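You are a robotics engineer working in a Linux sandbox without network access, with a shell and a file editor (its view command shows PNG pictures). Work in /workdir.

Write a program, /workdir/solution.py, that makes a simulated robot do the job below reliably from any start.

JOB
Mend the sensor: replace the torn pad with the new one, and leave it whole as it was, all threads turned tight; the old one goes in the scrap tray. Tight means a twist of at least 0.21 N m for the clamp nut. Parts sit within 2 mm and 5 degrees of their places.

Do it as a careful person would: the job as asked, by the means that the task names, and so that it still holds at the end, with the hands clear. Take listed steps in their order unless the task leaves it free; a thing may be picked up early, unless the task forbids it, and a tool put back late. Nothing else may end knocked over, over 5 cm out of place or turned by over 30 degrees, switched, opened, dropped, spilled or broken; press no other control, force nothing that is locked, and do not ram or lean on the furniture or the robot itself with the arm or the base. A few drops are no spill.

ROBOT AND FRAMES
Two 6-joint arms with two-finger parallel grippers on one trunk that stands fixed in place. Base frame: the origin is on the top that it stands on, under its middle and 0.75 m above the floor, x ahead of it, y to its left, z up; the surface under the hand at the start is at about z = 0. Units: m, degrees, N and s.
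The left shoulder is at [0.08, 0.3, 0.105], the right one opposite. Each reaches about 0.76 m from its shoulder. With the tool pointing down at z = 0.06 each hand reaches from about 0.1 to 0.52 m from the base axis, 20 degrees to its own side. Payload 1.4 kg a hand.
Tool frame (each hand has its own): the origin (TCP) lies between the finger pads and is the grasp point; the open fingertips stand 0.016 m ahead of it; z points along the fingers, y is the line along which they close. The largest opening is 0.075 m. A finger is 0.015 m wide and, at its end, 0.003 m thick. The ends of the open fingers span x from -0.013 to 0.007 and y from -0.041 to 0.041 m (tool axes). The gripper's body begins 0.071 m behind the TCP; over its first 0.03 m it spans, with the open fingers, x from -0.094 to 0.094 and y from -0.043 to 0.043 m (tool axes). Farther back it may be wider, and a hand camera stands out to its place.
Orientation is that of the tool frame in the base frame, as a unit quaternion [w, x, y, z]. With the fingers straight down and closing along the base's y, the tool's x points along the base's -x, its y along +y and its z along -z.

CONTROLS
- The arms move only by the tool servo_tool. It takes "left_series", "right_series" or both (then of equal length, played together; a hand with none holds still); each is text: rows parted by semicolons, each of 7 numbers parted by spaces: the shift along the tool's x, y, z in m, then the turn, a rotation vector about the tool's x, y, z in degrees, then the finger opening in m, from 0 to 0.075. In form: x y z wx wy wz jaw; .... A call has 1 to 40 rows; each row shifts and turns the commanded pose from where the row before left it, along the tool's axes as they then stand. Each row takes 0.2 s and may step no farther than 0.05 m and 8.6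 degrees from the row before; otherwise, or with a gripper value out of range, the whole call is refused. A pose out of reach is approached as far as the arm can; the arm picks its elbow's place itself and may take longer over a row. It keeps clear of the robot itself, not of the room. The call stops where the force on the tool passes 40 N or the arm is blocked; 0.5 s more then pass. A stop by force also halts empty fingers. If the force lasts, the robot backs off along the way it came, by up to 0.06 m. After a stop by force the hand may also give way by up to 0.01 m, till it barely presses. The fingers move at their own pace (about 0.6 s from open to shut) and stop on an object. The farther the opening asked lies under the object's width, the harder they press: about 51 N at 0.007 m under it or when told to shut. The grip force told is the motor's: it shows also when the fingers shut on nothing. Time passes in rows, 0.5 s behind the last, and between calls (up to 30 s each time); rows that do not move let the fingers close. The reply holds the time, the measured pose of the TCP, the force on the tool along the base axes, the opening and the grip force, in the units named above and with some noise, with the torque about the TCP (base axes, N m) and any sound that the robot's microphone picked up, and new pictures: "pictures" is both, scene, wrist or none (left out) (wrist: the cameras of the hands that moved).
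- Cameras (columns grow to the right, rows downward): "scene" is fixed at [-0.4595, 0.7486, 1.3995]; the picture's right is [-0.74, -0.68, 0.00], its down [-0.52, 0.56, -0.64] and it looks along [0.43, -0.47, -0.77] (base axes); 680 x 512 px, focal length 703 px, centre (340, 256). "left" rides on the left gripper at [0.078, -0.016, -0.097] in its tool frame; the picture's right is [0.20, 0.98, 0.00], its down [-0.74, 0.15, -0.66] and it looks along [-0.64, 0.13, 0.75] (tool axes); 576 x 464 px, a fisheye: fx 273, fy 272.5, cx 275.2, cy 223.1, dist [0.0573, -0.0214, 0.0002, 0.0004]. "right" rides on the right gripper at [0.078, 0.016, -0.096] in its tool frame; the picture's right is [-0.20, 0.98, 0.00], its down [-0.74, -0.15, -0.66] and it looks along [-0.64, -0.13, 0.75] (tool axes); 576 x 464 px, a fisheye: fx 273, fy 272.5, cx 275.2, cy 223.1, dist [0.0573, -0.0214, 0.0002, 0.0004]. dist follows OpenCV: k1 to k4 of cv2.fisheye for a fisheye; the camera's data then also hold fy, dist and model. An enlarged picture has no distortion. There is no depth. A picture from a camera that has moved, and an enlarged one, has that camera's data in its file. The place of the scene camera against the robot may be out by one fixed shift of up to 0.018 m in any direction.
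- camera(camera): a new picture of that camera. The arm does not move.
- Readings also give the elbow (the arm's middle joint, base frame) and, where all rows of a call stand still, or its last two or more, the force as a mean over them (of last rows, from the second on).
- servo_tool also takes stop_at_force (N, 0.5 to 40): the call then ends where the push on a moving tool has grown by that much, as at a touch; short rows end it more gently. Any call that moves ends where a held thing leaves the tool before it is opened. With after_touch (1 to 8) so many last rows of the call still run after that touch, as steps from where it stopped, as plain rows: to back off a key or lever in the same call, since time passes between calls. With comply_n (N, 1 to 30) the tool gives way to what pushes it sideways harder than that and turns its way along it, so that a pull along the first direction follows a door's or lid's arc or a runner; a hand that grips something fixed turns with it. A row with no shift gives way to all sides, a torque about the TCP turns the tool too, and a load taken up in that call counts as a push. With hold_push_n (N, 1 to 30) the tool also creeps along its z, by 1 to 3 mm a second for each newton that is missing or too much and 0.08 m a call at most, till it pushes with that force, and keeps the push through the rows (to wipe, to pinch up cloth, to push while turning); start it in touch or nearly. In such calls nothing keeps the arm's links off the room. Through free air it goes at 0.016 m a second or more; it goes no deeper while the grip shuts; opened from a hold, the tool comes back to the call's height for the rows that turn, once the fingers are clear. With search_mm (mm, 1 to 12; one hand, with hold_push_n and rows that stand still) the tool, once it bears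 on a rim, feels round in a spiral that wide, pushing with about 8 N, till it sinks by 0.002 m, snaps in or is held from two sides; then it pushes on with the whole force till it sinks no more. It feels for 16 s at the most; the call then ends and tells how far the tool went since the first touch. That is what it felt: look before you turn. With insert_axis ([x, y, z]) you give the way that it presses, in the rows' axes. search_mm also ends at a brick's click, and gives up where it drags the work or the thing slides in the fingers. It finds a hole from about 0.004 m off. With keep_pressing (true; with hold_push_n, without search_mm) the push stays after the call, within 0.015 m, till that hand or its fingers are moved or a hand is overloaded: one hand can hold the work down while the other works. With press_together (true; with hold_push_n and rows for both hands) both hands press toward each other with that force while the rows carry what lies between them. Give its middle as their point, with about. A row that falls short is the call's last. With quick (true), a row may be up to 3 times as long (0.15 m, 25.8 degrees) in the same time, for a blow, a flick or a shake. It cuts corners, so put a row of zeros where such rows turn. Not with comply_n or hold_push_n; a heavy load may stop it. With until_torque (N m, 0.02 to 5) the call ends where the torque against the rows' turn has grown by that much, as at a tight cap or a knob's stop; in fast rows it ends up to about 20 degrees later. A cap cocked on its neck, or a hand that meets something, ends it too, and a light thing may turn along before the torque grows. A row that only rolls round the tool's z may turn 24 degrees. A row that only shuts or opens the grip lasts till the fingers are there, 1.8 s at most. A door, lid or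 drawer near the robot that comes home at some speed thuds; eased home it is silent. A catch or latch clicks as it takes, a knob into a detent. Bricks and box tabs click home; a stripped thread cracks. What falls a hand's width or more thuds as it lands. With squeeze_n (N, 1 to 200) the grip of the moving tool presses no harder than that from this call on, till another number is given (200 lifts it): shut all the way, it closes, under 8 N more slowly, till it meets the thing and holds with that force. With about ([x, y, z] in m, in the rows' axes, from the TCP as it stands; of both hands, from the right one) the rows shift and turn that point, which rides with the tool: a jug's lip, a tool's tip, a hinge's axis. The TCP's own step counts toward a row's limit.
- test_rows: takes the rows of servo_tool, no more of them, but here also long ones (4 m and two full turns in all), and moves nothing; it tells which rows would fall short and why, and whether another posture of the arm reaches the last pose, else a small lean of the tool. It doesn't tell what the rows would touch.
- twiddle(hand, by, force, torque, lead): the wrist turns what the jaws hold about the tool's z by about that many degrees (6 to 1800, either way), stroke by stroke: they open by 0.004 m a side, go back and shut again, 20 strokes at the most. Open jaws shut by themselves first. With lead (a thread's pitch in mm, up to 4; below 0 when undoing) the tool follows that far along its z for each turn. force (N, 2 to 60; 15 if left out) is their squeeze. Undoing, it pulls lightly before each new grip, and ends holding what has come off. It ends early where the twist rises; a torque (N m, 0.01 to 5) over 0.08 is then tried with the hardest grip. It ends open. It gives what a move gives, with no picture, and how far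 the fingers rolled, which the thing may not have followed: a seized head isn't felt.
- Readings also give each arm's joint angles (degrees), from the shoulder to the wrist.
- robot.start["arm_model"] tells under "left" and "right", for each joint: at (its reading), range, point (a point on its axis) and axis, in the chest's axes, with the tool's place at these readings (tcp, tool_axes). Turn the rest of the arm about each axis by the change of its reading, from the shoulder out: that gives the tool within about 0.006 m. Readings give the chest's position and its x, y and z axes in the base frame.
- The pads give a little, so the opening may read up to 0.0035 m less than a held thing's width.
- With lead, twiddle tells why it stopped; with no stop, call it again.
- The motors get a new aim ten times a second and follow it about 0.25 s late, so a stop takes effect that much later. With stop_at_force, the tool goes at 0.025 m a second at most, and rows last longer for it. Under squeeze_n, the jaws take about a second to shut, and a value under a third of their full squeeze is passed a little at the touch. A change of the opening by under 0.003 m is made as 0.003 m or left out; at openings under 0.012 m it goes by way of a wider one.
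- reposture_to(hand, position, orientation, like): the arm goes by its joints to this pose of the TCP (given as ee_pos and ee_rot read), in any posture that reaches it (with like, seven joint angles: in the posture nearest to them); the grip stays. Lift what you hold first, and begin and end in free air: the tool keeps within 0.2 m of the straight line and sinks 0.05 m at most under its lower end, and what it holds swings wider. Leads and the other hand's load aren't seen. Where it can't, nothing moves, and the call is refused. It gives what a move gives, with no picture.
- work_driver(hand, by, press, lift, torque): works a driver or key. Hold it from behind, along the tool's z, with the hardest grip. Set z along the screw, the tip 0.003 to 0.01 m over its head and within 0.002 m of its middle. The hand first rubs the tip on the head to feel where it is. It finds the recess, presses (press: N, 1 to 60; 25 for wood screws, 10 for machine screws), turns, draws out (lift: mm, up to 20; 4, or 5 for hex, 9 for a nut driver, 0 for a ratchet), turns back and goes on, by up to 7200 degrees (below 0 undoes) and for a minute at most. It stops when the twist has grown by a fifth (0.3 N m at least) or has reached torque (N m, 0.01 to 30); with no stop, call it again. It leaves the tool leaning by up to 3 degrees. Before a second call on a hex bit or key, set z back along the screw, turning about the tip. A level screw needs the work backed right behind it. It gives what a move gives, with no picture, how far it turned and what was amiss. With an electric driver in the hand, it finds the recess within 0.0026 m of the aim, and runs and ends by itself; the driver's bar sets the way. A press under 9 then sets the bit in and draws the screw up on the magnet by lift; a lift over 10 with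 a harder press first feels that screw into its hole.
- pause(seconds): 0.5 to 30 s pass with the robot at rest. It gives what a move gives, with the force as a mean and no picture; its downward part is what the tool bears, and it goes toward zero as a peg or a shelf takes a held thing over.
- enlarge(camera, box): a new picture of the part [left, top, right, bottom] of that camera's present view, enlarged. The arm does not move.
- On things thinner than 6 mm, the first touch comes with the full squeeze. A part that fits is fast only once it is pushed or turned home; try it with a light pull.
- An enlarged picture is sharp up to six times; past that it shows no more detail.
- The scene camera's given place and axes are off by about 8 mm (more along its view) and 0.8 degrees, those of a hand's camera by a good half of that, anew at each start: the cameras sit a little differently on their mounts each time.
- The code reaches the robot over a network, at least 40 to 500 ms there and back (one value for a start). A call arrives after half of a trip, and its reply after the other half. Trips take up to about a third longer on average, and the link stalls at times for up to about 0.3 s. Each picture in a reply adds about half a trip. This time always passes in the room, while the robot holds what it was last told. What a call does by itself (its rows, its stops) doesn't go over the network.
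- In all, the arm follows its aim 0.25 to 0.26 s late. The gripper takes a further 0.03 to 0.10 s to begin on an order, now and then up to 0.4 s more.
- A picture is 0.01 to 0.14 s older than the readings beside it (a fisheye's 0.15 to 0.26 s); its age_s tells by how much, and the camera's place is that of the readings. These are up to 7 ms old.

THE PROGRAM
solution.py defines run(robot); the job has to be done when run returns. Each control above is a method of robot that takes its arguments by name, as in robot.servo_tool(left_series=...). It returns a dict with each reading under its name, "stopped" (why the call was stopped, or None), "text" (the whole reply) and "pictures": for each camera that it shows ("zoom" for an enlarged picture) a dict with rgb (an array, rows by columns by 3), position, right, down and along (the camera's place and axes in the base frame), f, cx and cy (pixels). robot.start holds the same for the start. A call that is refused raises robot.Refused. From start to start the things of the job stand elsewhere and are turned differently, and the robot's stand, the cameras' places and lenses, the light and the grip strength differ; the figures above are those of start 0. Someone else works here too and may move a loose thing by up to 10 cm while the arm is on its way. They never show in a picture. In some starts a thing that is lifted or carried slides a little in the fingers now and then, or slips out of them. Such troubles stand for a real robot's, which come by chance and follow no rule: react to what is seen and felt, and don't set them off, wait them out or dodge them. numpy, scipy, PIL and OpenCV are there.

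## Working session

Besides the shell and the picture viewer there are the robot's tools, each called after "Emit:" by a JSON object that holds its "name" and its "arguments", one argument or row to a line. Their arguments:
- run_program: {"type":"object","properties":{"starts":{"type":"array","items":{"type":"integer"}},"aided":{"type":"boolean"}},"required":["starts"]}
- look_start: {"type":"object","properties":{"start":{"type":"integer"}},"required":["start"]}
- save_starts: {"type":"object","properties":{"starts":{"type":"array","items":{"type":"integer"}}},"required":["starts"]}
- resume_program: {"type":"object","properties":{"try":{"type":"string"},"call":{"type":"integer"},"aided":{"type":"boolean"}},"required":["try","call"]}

Start 0 reads:
clock: 0.0
left_ee_pos: [0.399, 0.2965, 0.1307]
left_ee_rot: [0.004, -0.004, 1.0, -0.005]
left_contact_force: [-0.5, 0.4, -0.4]
left_torque: [0.0, -0.02, -0.01]
left_width: 0.075
left_grip_force: 0.1
left_joint angles: [0.3, 24.8, 0.0, 73.0, 81.9, 89.5, 0.8]
left_elbow: [0.1909, 0.2992, 0.3451]
right_ee_pos: [0.3996, -0.2962, 0.1309]
right_ee_rot: [0.004, 0.004, 1.0, 0.004]
right_contact_force: [-0.8, 0.3, -0.9]
right_torque: [0.04, -0.03, 0.0]
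right_width: 0.075
right_grip_force: 0.0
right_joint angles: [0.3, 24.9, 0.0, 72.7, 82.0, 89.5, 0.7]
right_elbow: [0.191, -0.2991, 0.3441]
chest position: [0.0, -0.0002, 0.105]
chest axes: [[1.0, 0.0, 0.0], [0.0, 1.0, 0.0], [0.0, 0.0, 1.0]]
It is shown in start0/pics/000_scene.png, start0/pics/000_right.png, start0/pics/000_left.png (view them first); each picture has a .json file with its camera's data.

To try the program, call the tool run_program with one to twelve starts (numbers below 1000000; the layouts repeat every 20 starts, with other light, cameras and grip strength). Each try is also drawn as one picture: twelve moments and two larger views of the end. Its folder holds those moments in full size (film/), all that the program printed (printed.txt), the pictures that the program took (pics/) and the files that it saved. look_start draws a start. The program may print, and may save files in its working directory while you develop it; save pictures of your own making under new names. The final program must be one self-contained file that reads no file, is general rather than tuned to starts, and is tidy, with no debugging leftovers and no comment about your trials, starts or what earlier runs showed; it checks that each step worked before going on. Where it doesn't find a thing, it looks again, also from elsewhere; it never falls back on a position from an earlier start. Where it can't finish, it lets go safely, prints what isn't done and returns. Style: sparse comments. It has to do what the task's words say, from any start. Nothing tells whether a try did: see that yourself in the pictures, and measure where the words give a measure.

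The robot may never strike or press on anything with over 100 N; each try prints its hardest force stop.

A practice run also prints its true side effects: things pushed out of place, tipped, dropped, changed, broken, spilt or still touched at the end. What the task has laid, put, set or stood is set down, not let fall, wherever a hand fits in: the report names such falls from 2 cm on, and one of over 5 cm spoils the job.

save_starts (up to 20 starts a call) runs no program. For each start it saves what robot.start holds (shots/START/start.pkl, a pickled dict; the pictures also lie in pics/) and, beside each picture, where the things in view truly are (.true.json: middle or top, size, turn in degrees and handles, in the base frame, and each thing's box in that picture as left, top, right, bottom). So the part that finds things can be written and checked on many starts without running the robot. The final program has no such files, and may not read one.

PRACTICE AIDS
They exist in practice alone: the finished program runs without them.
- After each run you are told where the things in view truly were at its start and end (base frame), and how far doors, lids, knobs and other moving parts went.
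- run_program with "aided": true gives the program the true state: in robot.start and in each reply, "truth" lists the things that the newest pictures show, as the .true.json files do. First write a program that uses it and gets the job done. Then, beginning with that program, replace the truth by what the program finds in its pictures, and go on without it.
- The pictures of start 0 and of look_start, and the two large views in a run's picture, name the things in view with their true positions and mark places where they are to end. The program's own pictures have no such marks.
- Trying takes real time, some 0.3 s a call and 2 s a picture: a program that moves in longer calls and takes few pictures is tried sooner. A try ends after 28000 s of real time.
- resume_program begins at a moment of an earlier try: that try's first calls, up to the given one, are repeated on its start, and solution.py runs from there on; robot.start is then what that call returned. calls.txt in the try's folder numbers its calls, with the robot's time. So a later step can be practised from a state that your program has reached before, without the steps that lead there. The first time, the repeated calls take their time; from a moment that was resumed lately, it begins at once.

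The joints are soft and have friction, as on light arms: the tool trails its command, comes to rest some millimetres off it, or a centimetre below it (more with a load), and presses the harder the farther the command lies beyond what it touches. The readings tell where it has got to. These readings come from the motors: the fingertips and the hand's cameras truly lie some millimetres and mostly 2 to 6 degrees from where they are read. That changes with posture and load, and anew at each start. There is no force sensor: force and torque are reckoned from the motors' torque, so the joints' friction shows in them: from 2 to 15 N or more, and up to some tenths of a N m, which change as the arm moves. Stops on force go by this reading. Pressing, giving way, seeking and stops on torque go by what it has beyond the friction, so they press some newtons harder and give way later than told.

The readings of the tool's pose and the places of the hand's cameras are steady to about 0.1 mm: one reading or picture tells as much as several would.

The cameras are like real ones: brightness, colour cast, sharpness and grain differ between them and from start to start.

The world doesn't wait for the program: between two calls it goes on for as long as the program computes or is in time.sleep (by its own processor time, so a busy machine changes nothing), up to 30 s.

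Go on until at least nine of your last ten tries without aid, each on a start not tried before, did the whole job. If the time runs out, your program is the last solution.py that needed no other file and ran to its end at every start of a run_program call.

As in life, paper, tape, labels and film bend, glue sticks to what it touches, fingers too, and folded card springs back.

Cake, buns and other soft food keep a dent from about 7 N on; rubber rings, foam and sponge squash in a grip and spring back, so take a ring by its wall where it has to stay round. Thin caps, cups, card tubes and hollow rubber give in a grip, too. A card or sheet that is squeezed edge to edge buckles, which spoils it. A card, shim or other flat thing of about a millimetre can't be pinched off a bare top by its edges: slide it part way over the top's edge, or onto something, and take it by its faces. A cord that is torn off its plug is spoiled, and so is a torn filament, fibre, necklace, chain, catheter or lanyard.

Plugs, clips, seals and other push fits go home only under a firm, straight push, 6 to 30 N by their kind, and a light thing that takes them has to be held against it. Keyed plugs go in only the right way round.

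```bash
cd /workdir; ls -laR . | head -50; cat start0/pics/*.json
```

```text
.:
total 16
drwxr-xr-x  4 agent agent 4096 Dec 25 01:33 .
drwxr-xr-x 22 root  root  4096 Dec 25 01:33 ..
drwxr-xr-x  2 agent agent 4096 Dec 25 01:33 pics
drwxr-xr-x  3 agent agent 4096 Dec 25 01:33 start0

./pics:
total 8
drwxr-xr-x 2 agent agent 4096 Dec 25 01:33 .
drwxr-xr-x 4 agent agent 4096 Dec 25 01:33 ..

./start0:
total 12
drwxr-xr-x 3 agent agent 4096 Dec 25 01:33 .
drwxr-xr-x 4 agent agent 4096 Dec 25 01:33 ..
drwxr-xr-x 2 agent agent 4096 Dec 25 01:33 pics

./start0/pics:
total 1112
drwxr-xr-x 2 agent agent   4096 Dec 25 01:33 .
drwxr-xr-x 3 agent agent   4096 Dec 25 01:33 ..
-rw-r--r-- 1 agent agent    273 Jan  1  1970 000_left.json
-rw-r--r-- 1 agent agent 365177 Jan  1  1970 000_left.png
-rw-r--r-- 1 agent agent    273 Jan  1  1970 000_right.json
-rw-r--r-- 1 agent agent 311871 Jan  1  1970 000_right.png
-rw-r--r-- 1 agent agent    198 Jan  1  1970 000_scene.json
-rw-r--r-- 1 agent agent 432539 Jan  1  1970 000_scene.png
{"position": [0.3203, 0.2806, 0.2263], "right": [-0.212, 0.9772, -0.0099], "down": [0.733, 0.1657, 0.6598], "along": [0.6464, 0.1326, -0.7514], "f": 273.0, "cx": 275.2, "cy": 223.1, "fy": 272.5, "dist": [0.0573, -0.0214, 0.0002, 0.0004], "model": "fisheye", "age_s": 0.182}{"position": [0.321, -0.2794, 0.2275], "right": [0.21, 0.9777, 0.0096], "down": [0.7325, -0.1638, 0.6607], "along": [0.6476, -0.1316, -0.7505], "f": 273.0, "cx": 275.2, "cy": 223.1, "fy": 272.5, "dist": [0.0573, -0.0214, 0.0002, 0.0004], "model": "fisheye", "age_s": 0.238}{"position": [-0.4595, 0.7486, 1.3995], "right": [-0.7375, -0.6753, 0.0], "down": [-0.5173, 0.565, -0.6428], "along": [0.4341, -0.4741, -0.766], "f": 703.4, "cx": 340.0, "cy": 256.0, "age_s": 0.106}
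```

View /workdir/start0/pics/000_scene.png

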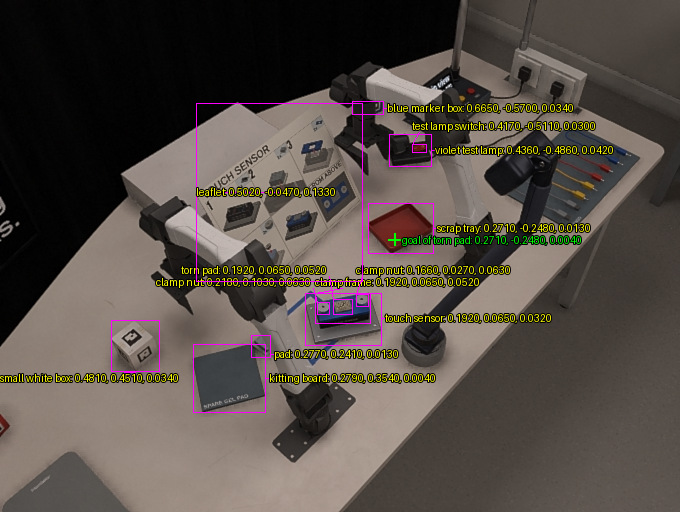

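View /workdir/start0/pics/000_right.png

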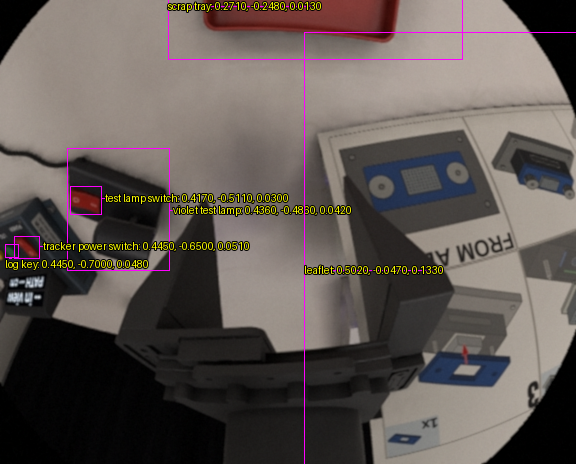

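View /workdir/start0/pics/000_left.png

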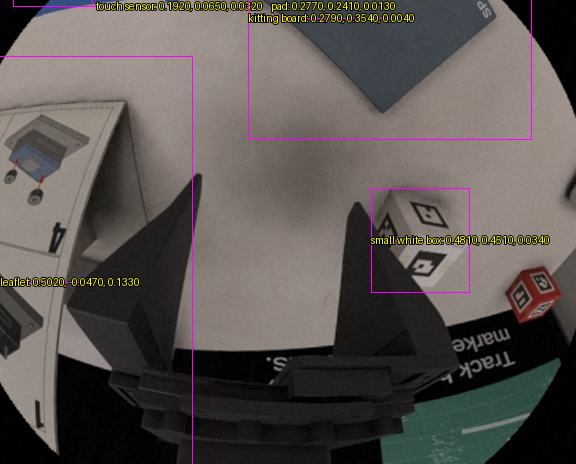

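Emit:
{"name": "save_starts", "arguments": {
  "starts": [0,1,2,3,4,5,6,7,8,9,10,11,12,13,14,15,16,17,18,19]
}}

```text
shots/0: start.pkl, pics/000_scene.true.json, pics/000_right.true.json, pics/000_left.true.json
shots/1: start.pkl, pics/000_scene.true.json, pics/000_right.true.json, pics/000_left.true.json
shots/2: start.pkl, pics/000_scene.true.json, pics/000_right.true.json, pics/000_left.true.json
shots/3: start.pkl, pics/000_scene.true.json, pics/000_right.true.json, pics/000_left.true.json
shots/4: start.pkl, pics/000_scene.true.json, pics/000_right.true.json, pics/000_left.true.json
shots/5: start.pkl, pics/000_scene.true.json, pics/000_right.true.json, pics/000_left.true.json
shots/6: start.pkl, pics/000_scene.true.json, pics/000_right.true.json, pics/000_left.true.json
shots/7: start.pkl, pics/000_scene.true.json, pics/000_right.true.json, pics/000_left.true.json
shots/8: start.pkl, pics/000_scene.true.json, pics/000_right.true.json, pics/000_left.true.json
shots/9: start.pkl, pics/000_scene.true.json, pics/000_right.true.json, pics/000_left.true.json
shots/10: start.pkl, pics/000_scene.true.json, pics/000_right.true.json, pics/000_left.true.json
shots/11: start.pkl, pics/000_scene.true.json, pics/000_right.true.json, pics/000_left.true.json
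shots/12: start.pkl, pics/000_scene.true.json, pics/000_right.true.json, pics/000_left.true.json
shots/13: start.pkl, pics/000_scene.true.json, pics/000_right.true.json, pics/000_left.true.json
shots/14: start.pkl, pics/000_scene.true.json, pics/000_right.true.json, pics/000_left.true.json
shots/15: start.pkl, pics/000_scene.true.json, pics/000_right.true.json, pics/000_left.true.json
shots/16: start.pkl, pics/000_scene.true.json, pics/000_right.true.json, pics/000_left.true.json
shots/17: start.pkl, pics/000_scene.true.json, pics/000_right.true.json, pics/000_left.true.json
shots/18: start.pkl, pics/000_scene.true.json, pics/000_right.true.json, pics/000_left.true.json
shots/19: start.pkl, pics/000_scene.true.json, pics/000_right.true.json, pics/000_left.true.json
```

```bash
cd /workdir; nproc; free -g; python3 -c "import sys,cv2,scipy,numpy; print(sys.version,cv2.__version__,scipy.__version__,numpy.__version__)"; pip list 2>/dev/null
```

```text
2
               total        used        free      shared  buff/cache   available
Mem:               3           0           3           0           0           3
Swap:              0           0           0
3.13.15 (main, Aug  5 2026, 12:25:43) [GCC 15.3.0] 4.12.0 1.16.1 2.3.5
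```

```bash
cd /workdir; ls shots/0 shots/0/pics; cat shots/0/pics/000_scene.true.json; python3 -c "
import pickle
d=pickle.load(open('shots/0/start.pkl','rb'))
for k,v in d.items():
    if k=='pictures':
        for c,p in v.items(): print(c,{a:(b if a!='rgb' else b.shape) for a,b in p.items()})
    else: print(k,repr(v))
"
```

```text
shots/0:
pics
start.pkl

shots/0/pics:
000_left.json
000_left.png
000_left.true.json
000_right.json
000_right.png
000_right.true.json
000_scene.json
000_scene.png
000_scene.true.json
{"time_s": 0.0, "things": [{"name": "touch sensor", "centre": [0.192, 0.065, 0.032], "size": [0.16, 0.11, 0.064], "yaw": -124.0, "tilt": 0, "foot_top_z": [0.0, 0.065], "box": [305, 293, 381, 345]}, {"name": "pad", "centre": [0.277, 0.241, 0.013], "size": [0.05, 0.04, 0.018], "yaw": 3.0, "tilt": 8, "foot_top_z": [0.0, 0.026], "box": [251, 335, 270, 357]}, {"name": "clamp frame", "centre": [0.192, 0.065, 0.052], "size": [0.12, 0.054, 0.008], "yaw": -124.0, "tilt": 0, "foot_top_z": [0.048, 0.056], "box": [315, 293, 370, 323]}, {"name": "clamp nut", "centre": [0.218, 0.103, 0.063], "size": [0.028, 0.028, 0.015], "yaw": -124.0, "tilt": 0, "foot_top_z": [0.055, 0.07], "box": [317, 302, 329, 314]}, {"name": "clamp nut", "centre": [0.166, 0.027, 0.063], "size": [0.028, 0.028, 0.015], "yaw": -124.0, "tilt": 0, "foot_top_z": [0.055, 0.07], "box": [356, 294, 368, 306]}, {"name": "torn pad", "centre": [0.192, 0.065, 0.052], "size": [0.05, 0.04, 0.018], "yaw": -124.0, "tilt": 0, "foot_top_z": [0.043, 0.061], "box": [333, 299, 352, 314]}, {"name": "scrap", "top": [0.271, -0.248, 0.004], "size": [0.134, 0.104], "yaw": -104.0}, {"name": "kitting board", "centre": [0.279, 0.354, 0.004], "size": [0.14, 0.14, 0.008], "yaw": -121.0, "tilt": 0, "foot_top_z": [0.0, 0.008], "box":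 [193, 344, 265, 412]}, {"name": "scrap tray", "centre": [0.271, -0.248, 0.013], "size": [0.14, 0.11, 0.025], "yaw": -104.0, "tilt": 0, "foot_top_z": [0.0, 0.025], "box": [368, 203, 433, 253]}, {"name": "small white box", "centre": [0.481, 0.451, 0.034], "size": [0.068, 0.068, 0.068], "yaw": -90.0, "tilt": 0, "foot_top_z": [0.0, 0.068], "box": [111, 320, 159, 371]}, {"name": "violet test lamp", "centre": [0.436, -0.486, 0.042], "size": [0.072, 0.122, 0.083], "yaw": 142.0, "tilt": 0, "foot_top_z": [0.0, 0.083], "box": [389, 134, 431, 166]}, {"name": "test lamp switch", "centre": [0.417, -0.511, 0.03], "handles": [[0.425, -0.501, 0.029]], "moves": "turns", "axis": [-0.79, 0.62, 0.0], "pivot": [0.417, -0.511, 0.028], "now": 7.0, "shut_open": [-7.0, 7.0], "box": [412, 144, 426, 152]}, {"name": "leaflet", "centre": [0.502, -0.047, 0.133], "size": [0.42, 0.193, 0.265], "yaw": -88.0, "tilt": 0, "foot_top_z": [0.0, 0.265], "box": [196, 103, 362, 281]}, {"name": "tracker power switch", "centre": [0.445, -0.65, 0.051], "handles": [[0.433, -0.65, 0.054]], "moves": "turns", "axis": [0.0, -1.0, 0.0], "pivot": [0.445, -0.65, 0.049], "now": -7.0, "shut_open": [-7.0, 7.0]}, {"name": "blue marker box", "centre": [0.665, -0.57, 0.034], "size": [0.068, 0.068, 0.068], "yaw": -102.0, "tilt": 0, "foot_top_z": [0.0, 0.068], "box": [352, 101, 383, 114]}, {"name": "log key", "centre": [0.445, -0.7, 0.048], "handles": [[0.445, -0.7, 0.054]], "moves": "slides", "axis": [0.0, 0.0, -1.0], "now": -0.0, "shut_open": [0.0, 0.005]}]}stopped None
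text 'clock: 0.0\nleft_ee_pos: [0.399, 0.2965, 0.1307]\nleft_ee_rot: [0.004, -0.004, 1.0, -0.005]\nleft_contact_force: [-0.5, 0.4, -0.4]\nleft_torque: [0.0, -0.02, -0.01]\nleft_width: 0.075\nleft_grip_force: 0.1\nleft_joint angles: [0.3, 24.8, 0.0, 73.0, 81.9, 89.5, 0.8]\nleft_elbow: [0.1909, 0.2992, 0.3451]\nright_ee_pos: [0.3996, -0.2962, 0.1309]\nright_ee_rot: [0.004, 0.004, 1.0, 0.004]\nright_contact_force: [-0.8, 0.3, -0.9]\nright_torque: [0.04, -0.03, 0.0]\nright_width: 0.075\nright_grip_force: 0.0\nright_joint angles: [0.3, 24.9, 0.0, 72.7, 82.0, 89.5, 0.7]\nright_elbow: [0.191, -0.2991, 0.3441]\nchest position: [0.0, -0.0002, 0.105]\nchest axes: [[1.0, 0.0, 0.0], [0.0, 1.0, 0.0], [0.0, 0.0, 1.0]]'
clock 0.0
left_ee_pos [0.399, 0.2965, 0.1307]
left_ee_rot [0.004, -0.004, 1.0, -0.005]
left_contact_force [-0.5, 0.4, -0.4]
left_torque [0.0, -0.02, -0.01]
left_width 0.075
left_grip_force 0.1
left_joint angles [0.3, 24.8, 0.0, 73.0, 81.9, 89.5, 0.8]
left_elbow [0.1909, 0.2992, 0.3451]
right_ee_pos [0.3996, -0.2962, 0.1309]
right_ee_rot [0.004, 0.004, 1.0, 0.004]
right_contact_force [-0.8, 0.3, -0.9]
right_torque [0.04, -0.03, 0.0]
right_width 0.075
right_grip_force 0.0
right_joint angles [0.3, 24.9, 0.0, 72.7, 82.0, 89.5, 0.7]
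right_elbow [0.191, -0.2991, 0.3441]
chest position [0.0, -0.0002, 0.105]
chest axes [[1.0, 0.0, 0.0], [0.0, 1.0, 0.0], [0.0, 0.0, 1.0]]
scene {'position': array([-0.4595,  0.7486,  1.3995]), 'right': array([-0.7375, -0.6753,  0.    ]), 'down': array([-0.5173,  0.565 , -0.6428]), 'along': array([ 0.4341, -0.4741, -0.766 ]), 'f': 703.4, 'cx': 340.0, 'cy': 256.0, 'age_s': 0.106, 'rgb': (512, 680, 3)}
right {'position': array([ 0.321 , -0.2794,  0.2275]), 'right': array([0.21  , 0.9777, 0.0096]), 'down': array([ 0.7325, -0.1638,  0.6607]), 'along': array([ 0.6476, -0.1316, -0.7505]), 'f': 273.0, 'cx': 275.2, 'cy': 223.1, 'fy': 272.5, 'dist': array([ 0.0573, -0.0214,  0.0002,  0.0004]), 'model': 'fisheye', 'age_s': 0.238, 'rgb': (464, 576, 3)}
left {'position': array([0.3203, 0.2806, 0.2263]), 'right': array([-0.212 ,  0.9772, -0.0099]), 'down': array([0.733 , 0.1657, 0.6598]), 'along': array([ 0.6464,  0.1326, -0.7514]), 'f': 273.0, 'cx': 275.2, 'cy': 223.1, 'fy': 272.5, 'dist': array([ 0.0573, -0.0214,  0.0002,  0.0004]), 'model': 'fisheye', 'age_s': 0.182, 'rgb': (464, 576, 3)}
arm_model {'left': {'at': [0.27, 24.77, 0.0, 72.96, 81.9, 89.51, 0.78], 'range': [[-148.0, 173.0], [-88.0, 118.0], [0.0, 0.0], [2.0, 175.0], [-88.0, 88.0], [2.0, 178.0], [-118.0, 118.0]], 'point': [[0.06, 0.3, -0.0409], [0.08, 0.2999, 0.0], [0.08, 0.2999, 0.0], [0.1906, 0.2994, 0.2398], [0.4414, 0.2982, 0.2663], [0.4814, 0.298, 0.1925], [0.4421, 0.2979, 0.157]], 'axis': [[0.0, 0.0, -1.0], [0.0047, 1.0, 0.0], [0.0, 0.0, 0.0], [0.0047, 1.0, 0.0], [0.0047, 1.0, 0.0], [1.0, -0.0047, 0.0065], [-0.0065, 0.0085, 0.9999]], 'slides': [False, False, False, False, False, False, False], 'tcp': [0.399, 0.2964, 0.0257], 'tool_axes': [[-0.9999, -0.0088, -0.0064], [-0.0088, 0.9999, -0.0086], [0.0065, -0.0085, -0.9999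]]}, 'right': {'at': [0.27, 24.9, 0.0, 72.72, 81.97, 89.5, 0.74], 'range': [[-148.0, 173.0], [-88.0, 118.0], [0.0, 0.0], [2.0, 175.0], [-88.0, 88.0], [2.0, 178.0], [-118.0, 118.0]], 'point': [[0.06, -0.3, -0.0409], [0.08, -0.2999, 0.0], [0.08, -0.2999, 0.0], [0.1911, -0.2994, 0.2395], [0.4419, -0.2982, 0.2665], [0.482, -0.298, 0.1928], [0.4427, -0.2979, 0.1572]], 'axis': [[0.0, 0.0, 1.0], [-0.0047, 1.0, 0.0], [0.0, 0.0, 0.0], [-0.0047, 1.0, 0.0], [-0.0047, 1.0, 0.0], [-1.0, -0.0047, -0.0073], [0.0072, 0.0087, -0.9999]], 'slides': [False, False, False, False, False, False, False], 'tcp': [0.3997, -0.2964, 0.0259], 'tool_axes': [[-0.9999, 0.0083, -0.0071], [0.0082, 0.9999, 0.0088], [0.0072, 0.0087, -0.9999]]}}
```

View /workdir/shots/0/pics/000_scene.png

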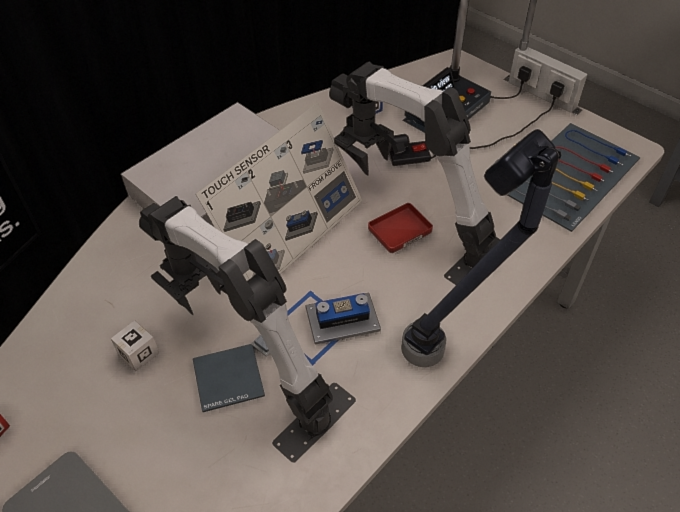

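```bash
cd /workdir; mkdir -p dev; python3 -c "
import json,pickle
from PIL import Image
for s in range(20):
    t=json.load(open(f'shots/{s}/pics/000_scene.true.json'))['things']
    d=pickle.load(open(f'shots/{s}/start.pkl','rb'))
    print('---',s,d['left_ee_pos'],d['right_ee_pos'],d['chest position'],d['pictures']['scene']['position'],d['pictures']['scene']['f'], d['arm_model']['left']['point'][0])
    for x in t:
        if x['name'] in('touch sensor','pad','clamp frame','clamp nut','torn pad','kitting board','scrap tray','leaflet'):
            print('  ',x['name'],x['centre'],x['size'],x['yaw'],x['tilt'],x['foot_top_z'])
    print('   others',[x['name'] for x in t if x['name'] not in('touch sensor','pad','clamp frame','clamp nut','torn pad','kitting board','scrap tray','leaflet')])
for g in range(4):
    im=Image.new('RGB',(680*3,512*2))
    for i in range(6):
        s=g*6+i
        if s<20: im.paste(Image.open(f'shots/{s}/pics/000_scene.png'),(680*(i%3),512*(i//3)))
    im.save(f'dev/m{g}.png')
"
```

```text
--- 0 [0.399, 0.2965, 0.1307] [0.3996, -0.2962, 0.1309] [0.0, -0.0002, 0.105] [-0.4595  0.7486  1.3995] 703.4 [0.06, 0.3, -0.0409]
   touch sensor [0.192, 0.065, 0.032] [0.16, 0.11, 0.064] -124.0 0 [0.0, 0.065]
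   pad [0.277, 0.241, 0.013] [0.05, 0.04, 0.018] 3.0 8 [0.0, 0.026]
   clamp frame [0.192, 0.065, 0.052] [0.12, 0.054, 0.008] -124.0 0 [0.048, 0.056]
   clamp nut [0.218, 0.103, 0.063] [0.028, 0.028, 0.015] -124.0 0 [0.055, 0.07]
   clamp nut [0.166, 0.027, 0.063] [0.028, 0.028, 0.015] -124.0 0 [0.055, 0.07]
   torn pad [0.192, 0.065, 0.052] [0.05, 0.04, 0.018] -124.0 0 [0.043, 0.061]
   kitting board [0.279, 0.354, 0.004] [0.14, 0.14, 0.008] -121.0 0 [0.0, 0.008]
   scrap tray [0.271, -0.248, 0.013] [0.14, 0.11, 0.025] -104.0 0 [0.0, 0.025]
   leaflet [0.502, -0.047, 0.133] [0.42, 0.193, 0.265] -88.0 0 [0.0, 0.265]
   others ['scrap', 'small white box', 'violet test lamp', 'test lamp switch', 'tracker power switch', 'blue marker box', 'log key']
--- 1 [0.3993, 0.2964, 0.1303] [0.3996, -0.2967, 0.1307] [0.0001, 0.0002, 0.105] [-0.051  -0.4306  0.841 ] 703.4 [0.06, 0.3, -0.0409]
   touch sensor [0.265, 0.044, 0.032] [0.16, 0.11, 0.064] -73.0 0 [0.0, 0.065]
   pad [0.337, 0.244, 0.017] [0.05, 0.04, 0.018] 40.0 0 [0.008, 0.026]
   clamp frame [0.265, 0.044, 0.052] [0.12, 0.054, 0.008] -73.0 0 [0.048, 0.056]
   clamp nut [0.252, 0.087, 0.063] [0.028, 0.028, 0.015] -73.0 0 [0.055, 0.07]
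   clamp nut [0.279, 0.0, 0.063] [0.028, 0.028, 0.015] -73.0 0 [0.055, 0.07]
   torn pad [0.265, 0.044, 0.052] [0.05, 0.04, 0.018] -73.0 0 [0.043, 0.061]
   kitting board [0.373, 0.248, 0.004] [0.14, 0.14, 0.008] -90.0 0 [0.0, 0.008]
   scrap tray [0.369, -0.233, 0.013] [0.14, 0.11, 0.025] -106.0 0 [0.0, 0.025]
   leaflet [0.565, 0.089, 0.133] [0.42, 0.193, 0.265] -91.0 0 [0.0, 0.265]
   others ['scrap', 'small white box', 'violet test lamp', 'test lamp switch', 'tracker power switch', 'mailer box lid']
--- 2 [0.3989, 0.2963, 0.1341] [0.3997, -0.2969, 0.1302] [0.0, -0.0001, 0.1051] [-0.6591  0.9559  1.1941] 703.4 [0.06, 0.3, -0.0409]
   touch sensor [0.31, -0.006, 0.032] [0.16, 0.11, 0.064] -131.0 0 [0.0, 0.065]
   pad [0.294, 0.416, 0.016] [0.05, 0.04, 0.018] -173.0 20 [0.0, 0.032]
   clamp frame [0.31, -0.006, 0.052] [0.12, 0.054, 0.008] -131.0 0 [0.048, 0.056]
   clamp nut [0.34, 0.028, 0.063] [0.028, 0.028, 0.015] -131.0 0 [0.055, 0.07]
   clamp nut [0.28, -0.041, 0.063] [0.028, 0.028, 0.015] -131.0 0 [0.055, 0.07]
   torn pad [0.31, -0.006, 0.052] [0.05, 0.04, 0.018] -131.0 0 [0.043, 0.061]
   kitting board [0.328, 0.343, 0.004] [0.14, 0.14, 0.008] -88.0 0 [0.0, 0.008]
   scrap tray [0.317, -0.221, 0.013] [0.14, 0.11, 0.025] -73.0 0 [0.0, 0.025]
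   leaflet [0.525, 0.1, 0.133] [0.42, 0.193, 0.265] -90.0 0 [0.0, 0.265]
   others ['scrap', 'violet test lamp', 'test lamp switch', 'small white box', 'tracker power switch', 'blue marker box', 'log key']
--- 3 [0.3995, 0.2966, 0.1209] [0.4, -0.297, 0.1307] [-0.0001, 0.0002, 0.1049] [-0.0755 -0.6976  1.0048] 703.4 [0.06, 0.3, -0.0409]
   touch sensor [0.319, 0.085, 0.032] [0.16, 0.11, 0.064] -88.0 0 [0.0, 0.065]
   pad [0.311, 0.324, 0.017] [0.05, 0.04, 0.018] -92.0 0 [0.008, 0.026]
   clamp frame [0.319, 0.085, 0.052] [0.12, 0.054, 0.008] -88.0 0 [0.048, 0.056]
   clamp nut [0.318, 0.131, 0.063] [0.028, 0.028, 0.015] -88.0 0 [0.055, 0.07]
   clamp nut [0.321, 0.039, 0.063] [0.028, 0.028, 0.015] -88.0 0 [0.055, 0.07]
   torn pad [0.319, 0.085, 0.052] [0.05, 0.04, 0.018] -88.0 0 [0.043, 0.061]
   kitting board [0.356, 0.302, 0.004] [0.14, 0.14, 0.008] -78.0 0 [0.0, 0.008]
   scrap tray [0.326, -0.178, 0.013] [0.14, 0.11, 0.025] -121.0 0 [0.0, 0.025]
   leaflet [0.558, 0.095, 0.133] [0.42, 0.193, 0.265] -90.0 0 [0.0, 0.265]
   others ['scrap', 'small white box', 'violet test lamp', 'test lamp switch', 'tracker power switch', 'log key']
--- 4 [0.3994, 0.2966, 0.1301] [0.3999, -0.2966, 0.1307] [-0.0, 0.0, 0.1051] [0.0652 0.8344 0.6536] 544.0 [0.06, 0.3, -0.0409]
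   touch sensor [0.214, 0.164, 0.032] [0.16, 0.11, 0.064] -100.0 0 [0.0, 0.065]
   pad [0.311, 0.461, 0.009] [0.05, 0.04, 0.018] -9.0 0 [0.0, 0.018]
   clamp frame [0.214, 0.164, 0.052] [0.12, 0.054, 0.008] -100.0 0 [0.048, 0.056]
   clamp nut [0.222, 0.21, 0.063] [0.028, 0.028, 0.015] -100.0 0 [0.055, 0.07]
   clamp nut [0.206, 0.119, 0.063] [0.028, 0.028, 0.015] -100.0 0 [0.055, 0.07]
   torn pad [0.214, 0.164, 0.052] [0.05, 0.04, 0.018] -100.0 0 [0.043, 0.061]
   kitting board [0.385, 0.35, 0.004] [0.14, 0.14, 0.008] -107.0 0 [0.0, 0.008]
   scrap tray [0.322, -0.265, 0.013] [0.14, 0.11, 0.025] -83.0 0 [0.0, 0.025]
   leaflet [0.539, -0.023, 0.133] [0.42, 0.193, 0.265] -95.0 0 [0.0, 0.265]
   others ['scrap', 'small white box', 'violet test lamp', 'test lamp switch', 'tracker power switch', 'grey lead', 'log key']
--- 5 [0.3998, 0.2963, 0.1298] [0.3995, -0.2972, 0.1306] [0.0, -0.0001, 0.105] [-0.9795  1.3063  1.2759] 703.4 [0.06, 0.3, -0.0409]
   touch sensor [0.277, 0.047, 0.032] [0.16, 0.11, 0.064] -54.0 0 [0.0, 0.065]
   pad [0.241, 0.278, 0.017] [0.05, 0.04, 0.018] 43.0 0 [0.008, 0.026]
   clamp frame [0.277, 0.047, 0.052] [0.12, 0.054, 0.008] -54.0 0 [0.048, 0.056]
   clamp nut [0.25, 0.085, 0.063] [0.028, 0.028, 0.015] -54.0 0 [0.055, 0.07]
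   clamp nut [0.303, 0.01, 0.063] [0.028, 0.028, 0.015] -54.0 0 [0.055, 0.07]
   torn pad [0.277, 0.047, 0.052] [0.05, 0.04, 0.018] -54.0 0 [0.043, 0.061]
   scrap tray [0.296, -0.301, 0.013] [0.14, 0.11, 0.025] -106.0 0 [0.0, 0.025]
   kitting board [0.267, 0.303, 0.004] [0.14, 0.14, 0.008] -104.0 0 [0.0, 0.008]
   leaflet [0.509, -0.011, 0.133] [0.42, 0.193, 0.265] -88.0 0 [0.0, 0.265]
   others ['scrap', 'small white box', 'violet test lamp', 'test lamp switch', 'mailer box lid', 'tracker power switch', 'blue marker box']
--- 6 [0.3994, 0.2969, 0.1312] [0.3992, -0.2967, 0.1304] [-0.0, -0.0001, 0.105] [-0.5532  0.8616  1.1916] 703.4 [0.06, 0.3, -0.0409]
   touch sensor [0.319, -0.09, 0.032] [0.16, 0.11, 0.064] -130.0 0 [0.0, 0.065]
   pad [0.415, 0.252, 0.017] [0.05, 0.04, 0.018] -113.0 0 [0.008, 0.026]
   clamp frame [0.319, -0.09, 0.052] [0.12, 0.054, 0.008] -130.0 0 [0.048, 0.056]
   clamp nut [0.349, -0.054, 0.063] [0.028, 0.028, 0.015] -130.0 0 [0.055, 0.07]
   clamp nut [0.29, -0.125, 0.063] [0.028, 0.028, 0.015] -130.0 0 [0.055, 0.07]
   torn pad [0.319, -0.09, 0.052] [0.05, 0.04, 0.018] -130.0 0 [0.043, 0.061]
   scrap tray [0.319, -0.322, 0.013] [0.14, 0.11, 0.025] -66.0 0 [0.0, 0.025]
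   kitting board [0.384, 0.197, 0.004] [0.14, 0.14, 0.008] -79.0 0 [0.0, 0.008]
   leaflet [0.547, -0.122, 0.133] [0.42, 0.193, 0.265] -85.0 0 [0.0, 0.265]
   others ['scrap', 'small white box', 'violet test lamp', 'test lamp switch', 'table scale tare button', 'table scale', 'mailer box lid']
--- 7 [0.3998, 0.2969, 0.1304] [0.3995, -0.297, 0.1306] [0.0, -0.0, 0.105] [-0.229   0.4591  0.7654] 651.0 [0.06, 0.3, -0.0409]
   touch sensor [0.311, 0.038, 0.032] [0.16, 0.11, 0.064] -128.0 0 [0.0, 0.065]
   pad [0.301, 0.362, 0.014] [0.05, 0.04, 0.018] 77.0 10 [0.0, 0.027]
   clamp frame [0.311, 0.038, 0.052] [0.12, 0.054, 0.008] -128.0 0 [0.048, 0.056]
   clamp nut [0.339, 0.074, 0.063] [0.028, 0.028, 0.015] -128.0 0 [0.055, 0.07]
   clamp nut [0.282, 0.002, 0.063] [0.028, 0.028, 0.015] -128.0 0 [0.055, 0.07]
   torn pad [0.311, 0.038, 0.052] [0.05, 0.04, 0.018] -128.0 0 [0.043, 0.061]
   scrap tray [0.311, -0.312, 0.013] [0.14, 0.11, 0.025] -99.0 0 [0.0, 0.025]
   kitting board [0.293, 0.27, 0.004] [0.14, 0.14, 0.008] -108.0 0 [0.0, 0.008]
   leaflet [0.525, -0.05, 0.133] [0.42, 0.193, 0.265] -90.0 0 [0.0, 0.265]
   others ['scrap', 'small white box', 'violet test lamp', 'test lamp switch', 'mailer box lid', 'table scale', 'large mailer box']
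--- 8 [0.4001, 0.2962, 0.1301] [0.3994, -0.2963, 0.1305] [0.0002, -0.0001, 0.105] [-0.1968  0.6666  1.0228] 703.4 [0.06, 0.3, -0.0409]
   touch sensor [0.304, -0.062, 0.032] [0.16, 0.11, 0.064] -71.0 0 [0.0, 0.065]
   pad [0.4, 0.158, 0.016] [0.05, 0.04, 0.018] -72.0 15 [0.0, 0.032]
   clamp frame [0.304, -0.062, 0.052] [0.12, 0.054, 0.008] -71.0 0 [0.048, 0.056]
   clamp nut [0.289, -0.018, 0.063] [0.028, 0.028, 0.015] -71.0 0 [0.055, 0.07]
   clamp nut [0.319, -0.105, 0.063] [0.028, 0.028, 0.015] -71.0 0 [0.055, 0.07]
   torn pad [0.304, -0.062, 0.052] [0.05, 0.04, 0.018] -71.0 0 [0.043, 0.061]
   scrap tray [0.351, -0.289, 0.013] [0.14, 0.11, 0.025] -92.0 0 [0.0, 0.025]
   kitting board [0.331, 0.225, 0.004] [0.14, 0.14, 0.008] -84.0 0 [0.0, 0.008]
   leaflet [0.546, -0.112, 0.133] [0.42, 0.193, 0.265] -95.0 0 [0.0, 0.265]
   others ['scrap', 'small white box', 'violet test lamp', 'test lamp switch', 'table scale tare button', 'table scale', 'mailer box lid']
--- 9 [0.3993, 0.2967, 0.1216] [0.3894, -0.219, 0.1308] [-0.0001, -0.0, 0.105] [-0.2121  0.4718  0.7012] 647.1 [0.06, 0.3, -0.0409]
   touch sensor [0.215, -0.018, 0.032] [0.16, 0.11, 0.064] -131.0 0 [0.0, 0.065]
   pad [0.273, 0.138, 0.009] [0.05, 0.04, 0.018] 25.0 0 [0.0, 0.018]
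   clamp frame [0.215, -0.018, 0.052] [0.12, 0.054, 0.008] -131.0 0 [0.048, 0.056]
   clamp nut [0.245, 0.016, 0.063] [0.028, 0.028, 0.015] -131.0 0 [0.055, 0.07]
   clamp nut [0.185, -0.053, 0.063] [0.028, 0.028, 0.015] -131.0 0 [0.055, 0.07]
   torn pad [0.215, -0.018, 0.052] [0.05, 0.04, 0.018] -131.0 0 [0.043, 0.061]
   kitting board [0.295, 0.286, 0.004] [0.14, 0.14, 0.008] -111.0 0 [0.0, 0.008]
   leaflet [0.504, -0.055, 0.133] [0.42, 0.193, 0.265] -93.0 0 [0.0, 0.265]
   scrap tray [0.258, -0.347, 0.013] [0.14, 0.11, 0.025] -95.0 0 [0.0, 0.025]
   others ['scrap', 'small white box', 'mailer box lid', 'violet test lamp', 'large mailer box', 'test lamp switch', 'table scale']
--- 10 [0.3998, 0.2964, 0.1158] [0.3996, -0.297, 0.1306] [0.0, -0.0, 0.1049] [-0.5138 -0.6573  0.8544] 703.4 [0.06, 0.3, -0.0409]
   touch sensor [0.279, 0.006, 0.032] [0.16, 0.11, 0.064] -32.0 0 [0.0, 0.065]
   pad [0.278, 0.362, 0.017] [0.05, 0.04, 0.018] -130.0 0 [0.008, 0.026]
   clamp frame [0.279, 0.006, 0.052] [0.12, 0.054, 0.008] -32.0 0 [0.048, 0.056]
   clamp nut [0.24, 0.03, 0.063] [0.028, 0.028, 0.015] -32.0 0 [0.055, 0.07]
   clamp nut [0.318, -0.018, 0.063] [0.028, 0.028, 0.015] -32.0 0 [0.055, 0.07]
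   torn pad [0.279, 0.006, 0.052] [0.05, 0.04, 0.018] -32.0 0 [0.043, 0.061]
   kitting board [0.294, 0.311, 0.004] [0.14, 0.14, 0.008] -124.0 0 [0.0, 0.008]
   scrap tray [0.346, -0.21, 0.013] [0.14, 0.11, 0.025] -106.0 0 [0.0, 0.025]
   leaflet [0.519, 0.127, 0.133] [0.42, 0.193, 0.265] -91.0 0 [0.0, 0.265]
   others ['scrap', 'small white box', 'violet test lamp', 'test lamp switch', 'tracker power switch', 'blue marker box', 'log key']
--- 11 [0.3991, 0.2963, 0.1244] [0.3992, -0.2973, 0.1309] [0.0, 0.0001, 0.1053] [-0.1391 -0.6322  1.0864] 703.4 [0.06, 0.3, -0.0409]
   touch sensor [0.357, 0.054, 0.032] [0.16, 0.11, 0.064] -82.0 0 [0.0, 0.065]
   pad [0.405, 0.238, 0.009] [0.05, 0.04, 0.018] 77.0 0 [0.0, 0.018]
   clamp frame [0.357, 0.054, 0.052] [0.12, 0.054, 0.008] -82.0 0 [0.048, 0.056]
   clamp nut [0.35, 0.1, 0.063] [0.028, 0.028, 0.015] -82.0 0 [0.055, 0.07]
   clamp nut [0.363, 0.009, 0.063] [0.028, 0.028, 0.015] -82.0 0 [0.055, 0.07]
   torn pad [0.357, 0.054, 0.052] [0.05, 0.04, 0.018] -82.0 0 [0.043, 0.061]
   scrap tray [0.323, -0.255, 0.013] [0.14, 0.11, 0.025] -128.0 0 [0.0, 0.025]
   kitting board [0.298, 0.381, 0.004] [0.14, 0.14, 0.008] -73.0 0 [0.0, 0.008]
   leaflet [0.563, 0.001, 0.133] [0.42, 0.193, 0.265] -93.0 0 [0.0, 0.265]
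   others ['scrap', 'small white box', 'violet test lamp', 'test lamp switch', 'tracker power switch', 'log key']
--- 12 [0.3994, 0.2965, 0.1234] [0.3994, -0.2965, 0.1305] [0.0, -0.0001, 0.105] [-0.4621  0.8349  0.8085] 703.4 [0.06, 0.3, -0.0409]
   touch sensor [0.164, -0.037, 0.032] [0.16, 0.11, 0.064] -60.0 0 [0.0, 0.065]
   pad [0.272, 0.297, 0.017] [0.05, 0.04, 0.018] 62.0 15 [0.0, 0.033]
   clamp frame [0.164, -0.037, 0.052] [0.12, 0.054, 0.008] -60.0 0 [0.048, 0.056]
   clamp nut [0.141, 0.003, 0.063] [0.028, 0.028, 0.015] -60.0 0 [0.055, 0.07]
   clamp nut [0.187, -0.077, 0.063] [0.028, 0.028, 0.015] -60.0 0 [0.055, 0.07]
   torn pad [0.164, -0.037, 0.052] [0.05, 0.04, 0.018] -60.0 0 [0.043, 0.061]
   scrap tray [0.315, -0.282, 0.013] [0.14, 0.11, 0.025] -94.0 0 [0.0, 0.025]
   kitting board [0.263, 0.225, 0.004] [0.14, 0.14, 0.008] -99.0 0 [0.0, 0.008]
   leaflet [0.509, -0.014, 0.133] [0.42, 0.193, 0.265] -92.0 0 [0.0, 0.265]
   others ['scrap', 'small white box', 'violet test lamp', 'test lamp switch', 'mailer box lid', 'tracker power switch', 'blue marker box']
--- 13 [0.3994, 0.2966, 0.1296] [0.3994, -0.2975, 0.1306] [0.0, -0.0, 0.1051] [-0.1471 -0.3551  1.342 ] 703.4 [0.06, 0.3, -0.0409]
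   touch sensor [0.378, -0.008, 0.032] [0.16, 0.11, 0.064] -102.0 0 [0.0, 0.065]
   pad [0.299, 0.254, 0.017] [0.05, 0.04, 0.018] -100.0 0 [0.008, 0.026]
   clamp frame [0.378, -0.008, 0.052] [0.12, 0.054, 0.008] -102.0 0 [0.048, 0.056]
   clamp nut [0.387, 0.037, 0.063] [0.028, 0.028, 0.015] -102.0 0 [0.055, 0.07]
   clamp nut [0.368, -0.053, 0.063] [0.028, 0.028, 0.015] -102.0 0 [0.055, 0.07]
   torn pad [0.378, -0.008, 0.052] [0.05, 0.04, 0.018] -102.0 0 [0.043, 0.061]
   scrap tray [0.406, -0.413, 0.013] [0.14, 0.11, 0.025] -102.0 0 [0.0, 0.025]
   kitting board [0.306, 0.2, 0.004] [0.14, 0.14, 0.008] -108.0 0 [0.0, 0.008]
   leaflet [0.575, -0.1, 0.133] [0.42, 0.193, 0.265] -90.0 0 [0.0, 0.265]
   others ['scrap', 'small white box', 'table scale tare button', 'table scale', 'violet test lamp', 'test lamp switch', 'mailer box lid']
--- 14 [0.3998, 0.2966, 0.1281] [0.3997, -0.2963, 0.1306] [-0.0002, 0.0001, 0.1049] [-0.5644  0.9899  1.1866] 703.4 [0.06, 0.3, -0.0409]
   touch sensor [0.319, -0.003, 0.032] [0.16, 0.11, 0.064] -28.0 0 [0.0, 0.065]
   pad [0.407, 0.337, 0.017] [0.05, 0.04, 0.018] -95.0 0 [0.008, 0.026]
   clamp frame [0.319, -0.003, 0.052] [0.12, 0.054, 0.008] -28.0 0 [0.048, 0.056]
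   clamp nut [0.278, 0.018, 0.063] [0.028, 0.028, 0.015] -28.0 0 [0.055, 0.07]
   clamp nut [0.359, -0.025, 0.063] [0.028, 0.028, 0.015] -28.0 0 [0.055, 0.07]
   torn pad [0.319, -0.003, 0.052] [0.05, 0.04, 0.018] -28.0 0 [0.043, 0.061]
   scrap tray [0.364, -0.256, 0.013] [0.14, 0.11, 0.025] -57.0 0 [0.0, 0.025]
   kitting board [0.363, 0.348, 0.004] [0.14, 0.14, 0.008] -80.0 0 [0.0, 0.008]
   leaflet [0.561, 0.067, 0.133] [0.42, 0.193, 0.265] -90.0 0 [0.0, 0.265]
   others ['scrap', 'small white box', 'violet test lamp', 'test lamp switch', 'tracker power switch', 'grey lead', 'log key']
--- 15 [0.3995, 0.2965, 0.1323] [0.3992, -0.2965, 0.1305] [-0.0, 0.0003, 0.1049] [-0.5702  0.8375  0.7753] 703.4 [0.06, 0.3, -0.0409]
   touch sensor [0.235, 0.011, 0.032] [0.16, 0.11, 0.064] -65.0 0 [0.0, 0.065]
   pad [0.287, 0.405, 0.016] [0.05, 0.04, 0.018] -14.0 14 [0.0, 0.032]
   clamp frame [0.235, 0.012, 0.052] [0.12, 0.054, 0.008] -65.0 0 [0.048, 0.056]
   clamp nut [0.216, 0.053, 0.063] [0.028, 0.028, 0.015] -65.0 0 [0.055, 0.07]
   clamp nut [0.254, -0.03, 0.063] [0.028, 0.028, 0.015] -65.0 0 [0.055, 0.07]
   torn pad [0.235, 0.011, 0.052] [0.05, 0.04, 0.018] -65.0 0 [0.043, 0.061]
   scrap tray [0.325, -0.217, 0.013] [0.14, 0.11, 0.025] -103.0 0 [0.0, 0.025]
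   kitting board [0.254, 0.312, 0.004] [0.14, 0.14, 0.008] -68.0 0 [0.0, 0.008]
   leaflet [0.494, 0.122, 0.133] [0.42, 0.193, 0.265] -92.0 0 [0.0, 0.265]
   others ['scrap', 'small white box', 'violet test lamp', 'test lamp switch', 'tracker power switch', 'blue marker box', 'log key']
--- 16 [0.3999, 0.2964, 0.1304] [0.3991, -0.2967, 0.1309] [-0.0, 0.0, 0.105] [ 0.0254 -0.0587  1.0144] 703.4 [0.06, 0.3, -0.0409]
   touch sensor [0.332, -0.086, 0.032] [0.16, 0.11, 0.064] -73.0 0 [0.0, 0.065]
   pad [0.293, 0.226, 0.017] [0.05, 0.04, 0.018] 126.0 0 [0.008, 0.026]
   clamp frame [0.332, -0.086, 0.052] [0.12, 0.054, 0.008] -73.0 0 [0.048, 0.056]
   clamp nut [0.318, -0.042, 0.063] [0.028, 0.028, 0.015] -73.0 0 [0.055, 0.07]
   clamp nut [0.345, -0.13, 0.063] [0.028, 0.028, 0.015] -73.0 0 [0.055, 0.07]
   torn pad [0.332, -0.086, 0.052] [0.05, 0.04, 0.018] -73.0 0 [0.043, 0.061]
   scrap tray [0.374, -0.302, 0.013] [0.14, 0.11, 0.025] -71.0 0 [0.0, 0.025]
   kitting board [0.333, 0.195, 0.004] [0.14, 0.14, 0.008] -108.0 0 [0.0, 0.008]
   leaflet [0.533, 0.011, 0.133] [0.42, 0.193, 0.265] -90.0 0 [0.0, 0.265]
   others ['scrap', 'small white box', 'violet test lamp', 'test lamp switch', 'table scale tare button', 'table scale', 'mailer box lid']
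--- 17 [0.3997, 0.2964, 0.128] [0.3972, -0.2968, 0.1317] [0.0, 0.0001, 0.1049] [-0.3299  0.7602  0.9407] 703.4 [0.06, 0.3, -0.0409]
   touch sensor [0.263, 0.025, 0.032] [0.16, 0.11, 0.064] -45.0 0 [0.0, 0.065]
   pad [0.261, 0.273, 0.017] [0.05, 0.04, 0.018] 37.0 0 [0.008, 0.026]
   clamp frame [0.263, 0.025, 0.052] [0.12, 0.054, 0.008] -45.0 0 [0.048, 0.056]
   clamp nut [0.23, 0.057, 0.063] [0.028, 0.028, 0.015] -45.0 0 [0.055, 0.07]
   clamp nut [0.296, -0.007, 0.063] [0.028, 0.028, 0.015] -45.0 0 [0.055, 0.07]
   torn pad [0.263, 0.025, 0.052] [0.05, 0.04, 0.018] -45.0 0 [0.043, 0.061]
   scrap tray [0.356, -0.33, 0.013] [0.14, 0.11, 0.025] -72.0 0 [0.0, 0.025]
   kitting board [0.266, 0.331, 0.004] [0.14, 0.14, 0.008] -106.0 0 [0.0, 0.008]
   leaflet [0.492, 0.023, 0.133] [0.42, 0.193, 0.265] -93.0 0 [0.0, 0.265]
   others ['scrap', 'small white box', 'violet test lamp', 'test lamp switch', 'mailer box lid', 'tracker power switch', 'blue marker box']
--- 18 [0.3992, 0.2971, 0.1233] [0.3993, -0.2969, 0.1306] [-0.0, -0.0001, 0.1049] [-0.25    0.4788  0.7659] 628.3 [0.06, 0.3, -0.0409]
   touch sensor [0.287, 0.086, 0.032] [0.16, 0.11, 0.064] -146.0 0 [0.0, 0.065]
   pad [0.378, 0.377, 0.009] [0.05, 0.04, 0.018] -23.0 0 [0.0, 0.018]
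   clamp frame [0.287, 0.086, 0.052] [0.12, 0.054, 0.008] -146.0 0 [0.048, 0.056]
   clamp nut [0.324, 0.112, 0.063] [0.028, 0.028, 0.015] -146.0 0 [0.055, 0.07]
   clamp nut [0.249, 0.06, 0.063] [0.028, 0.028, 0.015] -146.0 0 [0.055, 0.07]
   torn pad [0.287, 0.086, 0.052] [0.05, 0.04, 0.018] -146.0 0 [0.043, 0.061]
   kitting board [0.377, 0.273, 0.004] [0.14, 0.14, 0.008] -90.0 0 [0.0, 0.008]
   scrap tray [0.319, -0.299, 0.013] [0.14, 0.11, 0.025] -98.0 0 [0.0, 0.025]
   leaflet [0.507, -0.102, 0.133] [0.42, 0.193, 0.265] -90.0 0 [0.0, 0.265]
   others ['scrap', 'small white box', 'violet test lamp', 'test lamp switch', 'mailer box lid', 'tracker power switch', 'blue marker box']
--- 19 [0.3997, 0.2962, 0.1316] [0.3997, -0.2967, 0.1309] [0.0001, -0.0001, 0.1049] [-0.044  -0.1846  1.003 ] 703.4 [0.06, 0.3, -0.0409]
   touch sensor [0.237, 0.004, 0.032] [0.16, 0.11, 0.064] -124.0 0 [0.0, 0.065]
   pad [0.309, 0.238, 0.017] [0.05, 0.04, 0.018] 47.0 0 [0.008, 0.026]
   clamp frame [0.237, 0.004, 0.052] [0.12, 0.054, 0.008] -124.0 0 [0.048, 0.056]
   clamp nut [0.263, 0.042, 0.063] [0.028, 0.028, 0.015] -124.0 0 [0.055, 0.07]
   clamp nut [0.212, -0.035, 0.063] [0.028, 0.028, 0.015] -124.0 0 [0.055, 0.07]
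   torn pad [0.237, 0.004, 0.052] [0.05, 0.04, 0.018] -124.0 0 [0.043, 0.061]
   scrap tray [0.448, -0.297, 0.013] [0.14, 0.11, 0.025] -89.0 0 [0.0, 0.025]
   kitting board [0.292, 0.283, 0.004] [0.14, 0.14, 0.008] -93.0 0 [0.0, 0.008]
   leaflet [0.551, 0.014, 0.133] [0.42, 0.193, 0.265] -89.0 0 [0.0, 0.265]
   others ['scrap', 'small white box', 'violet test lamp', 'test lamp switch', 'table scale tare button', 'table scale', 'mailer box lid']
```

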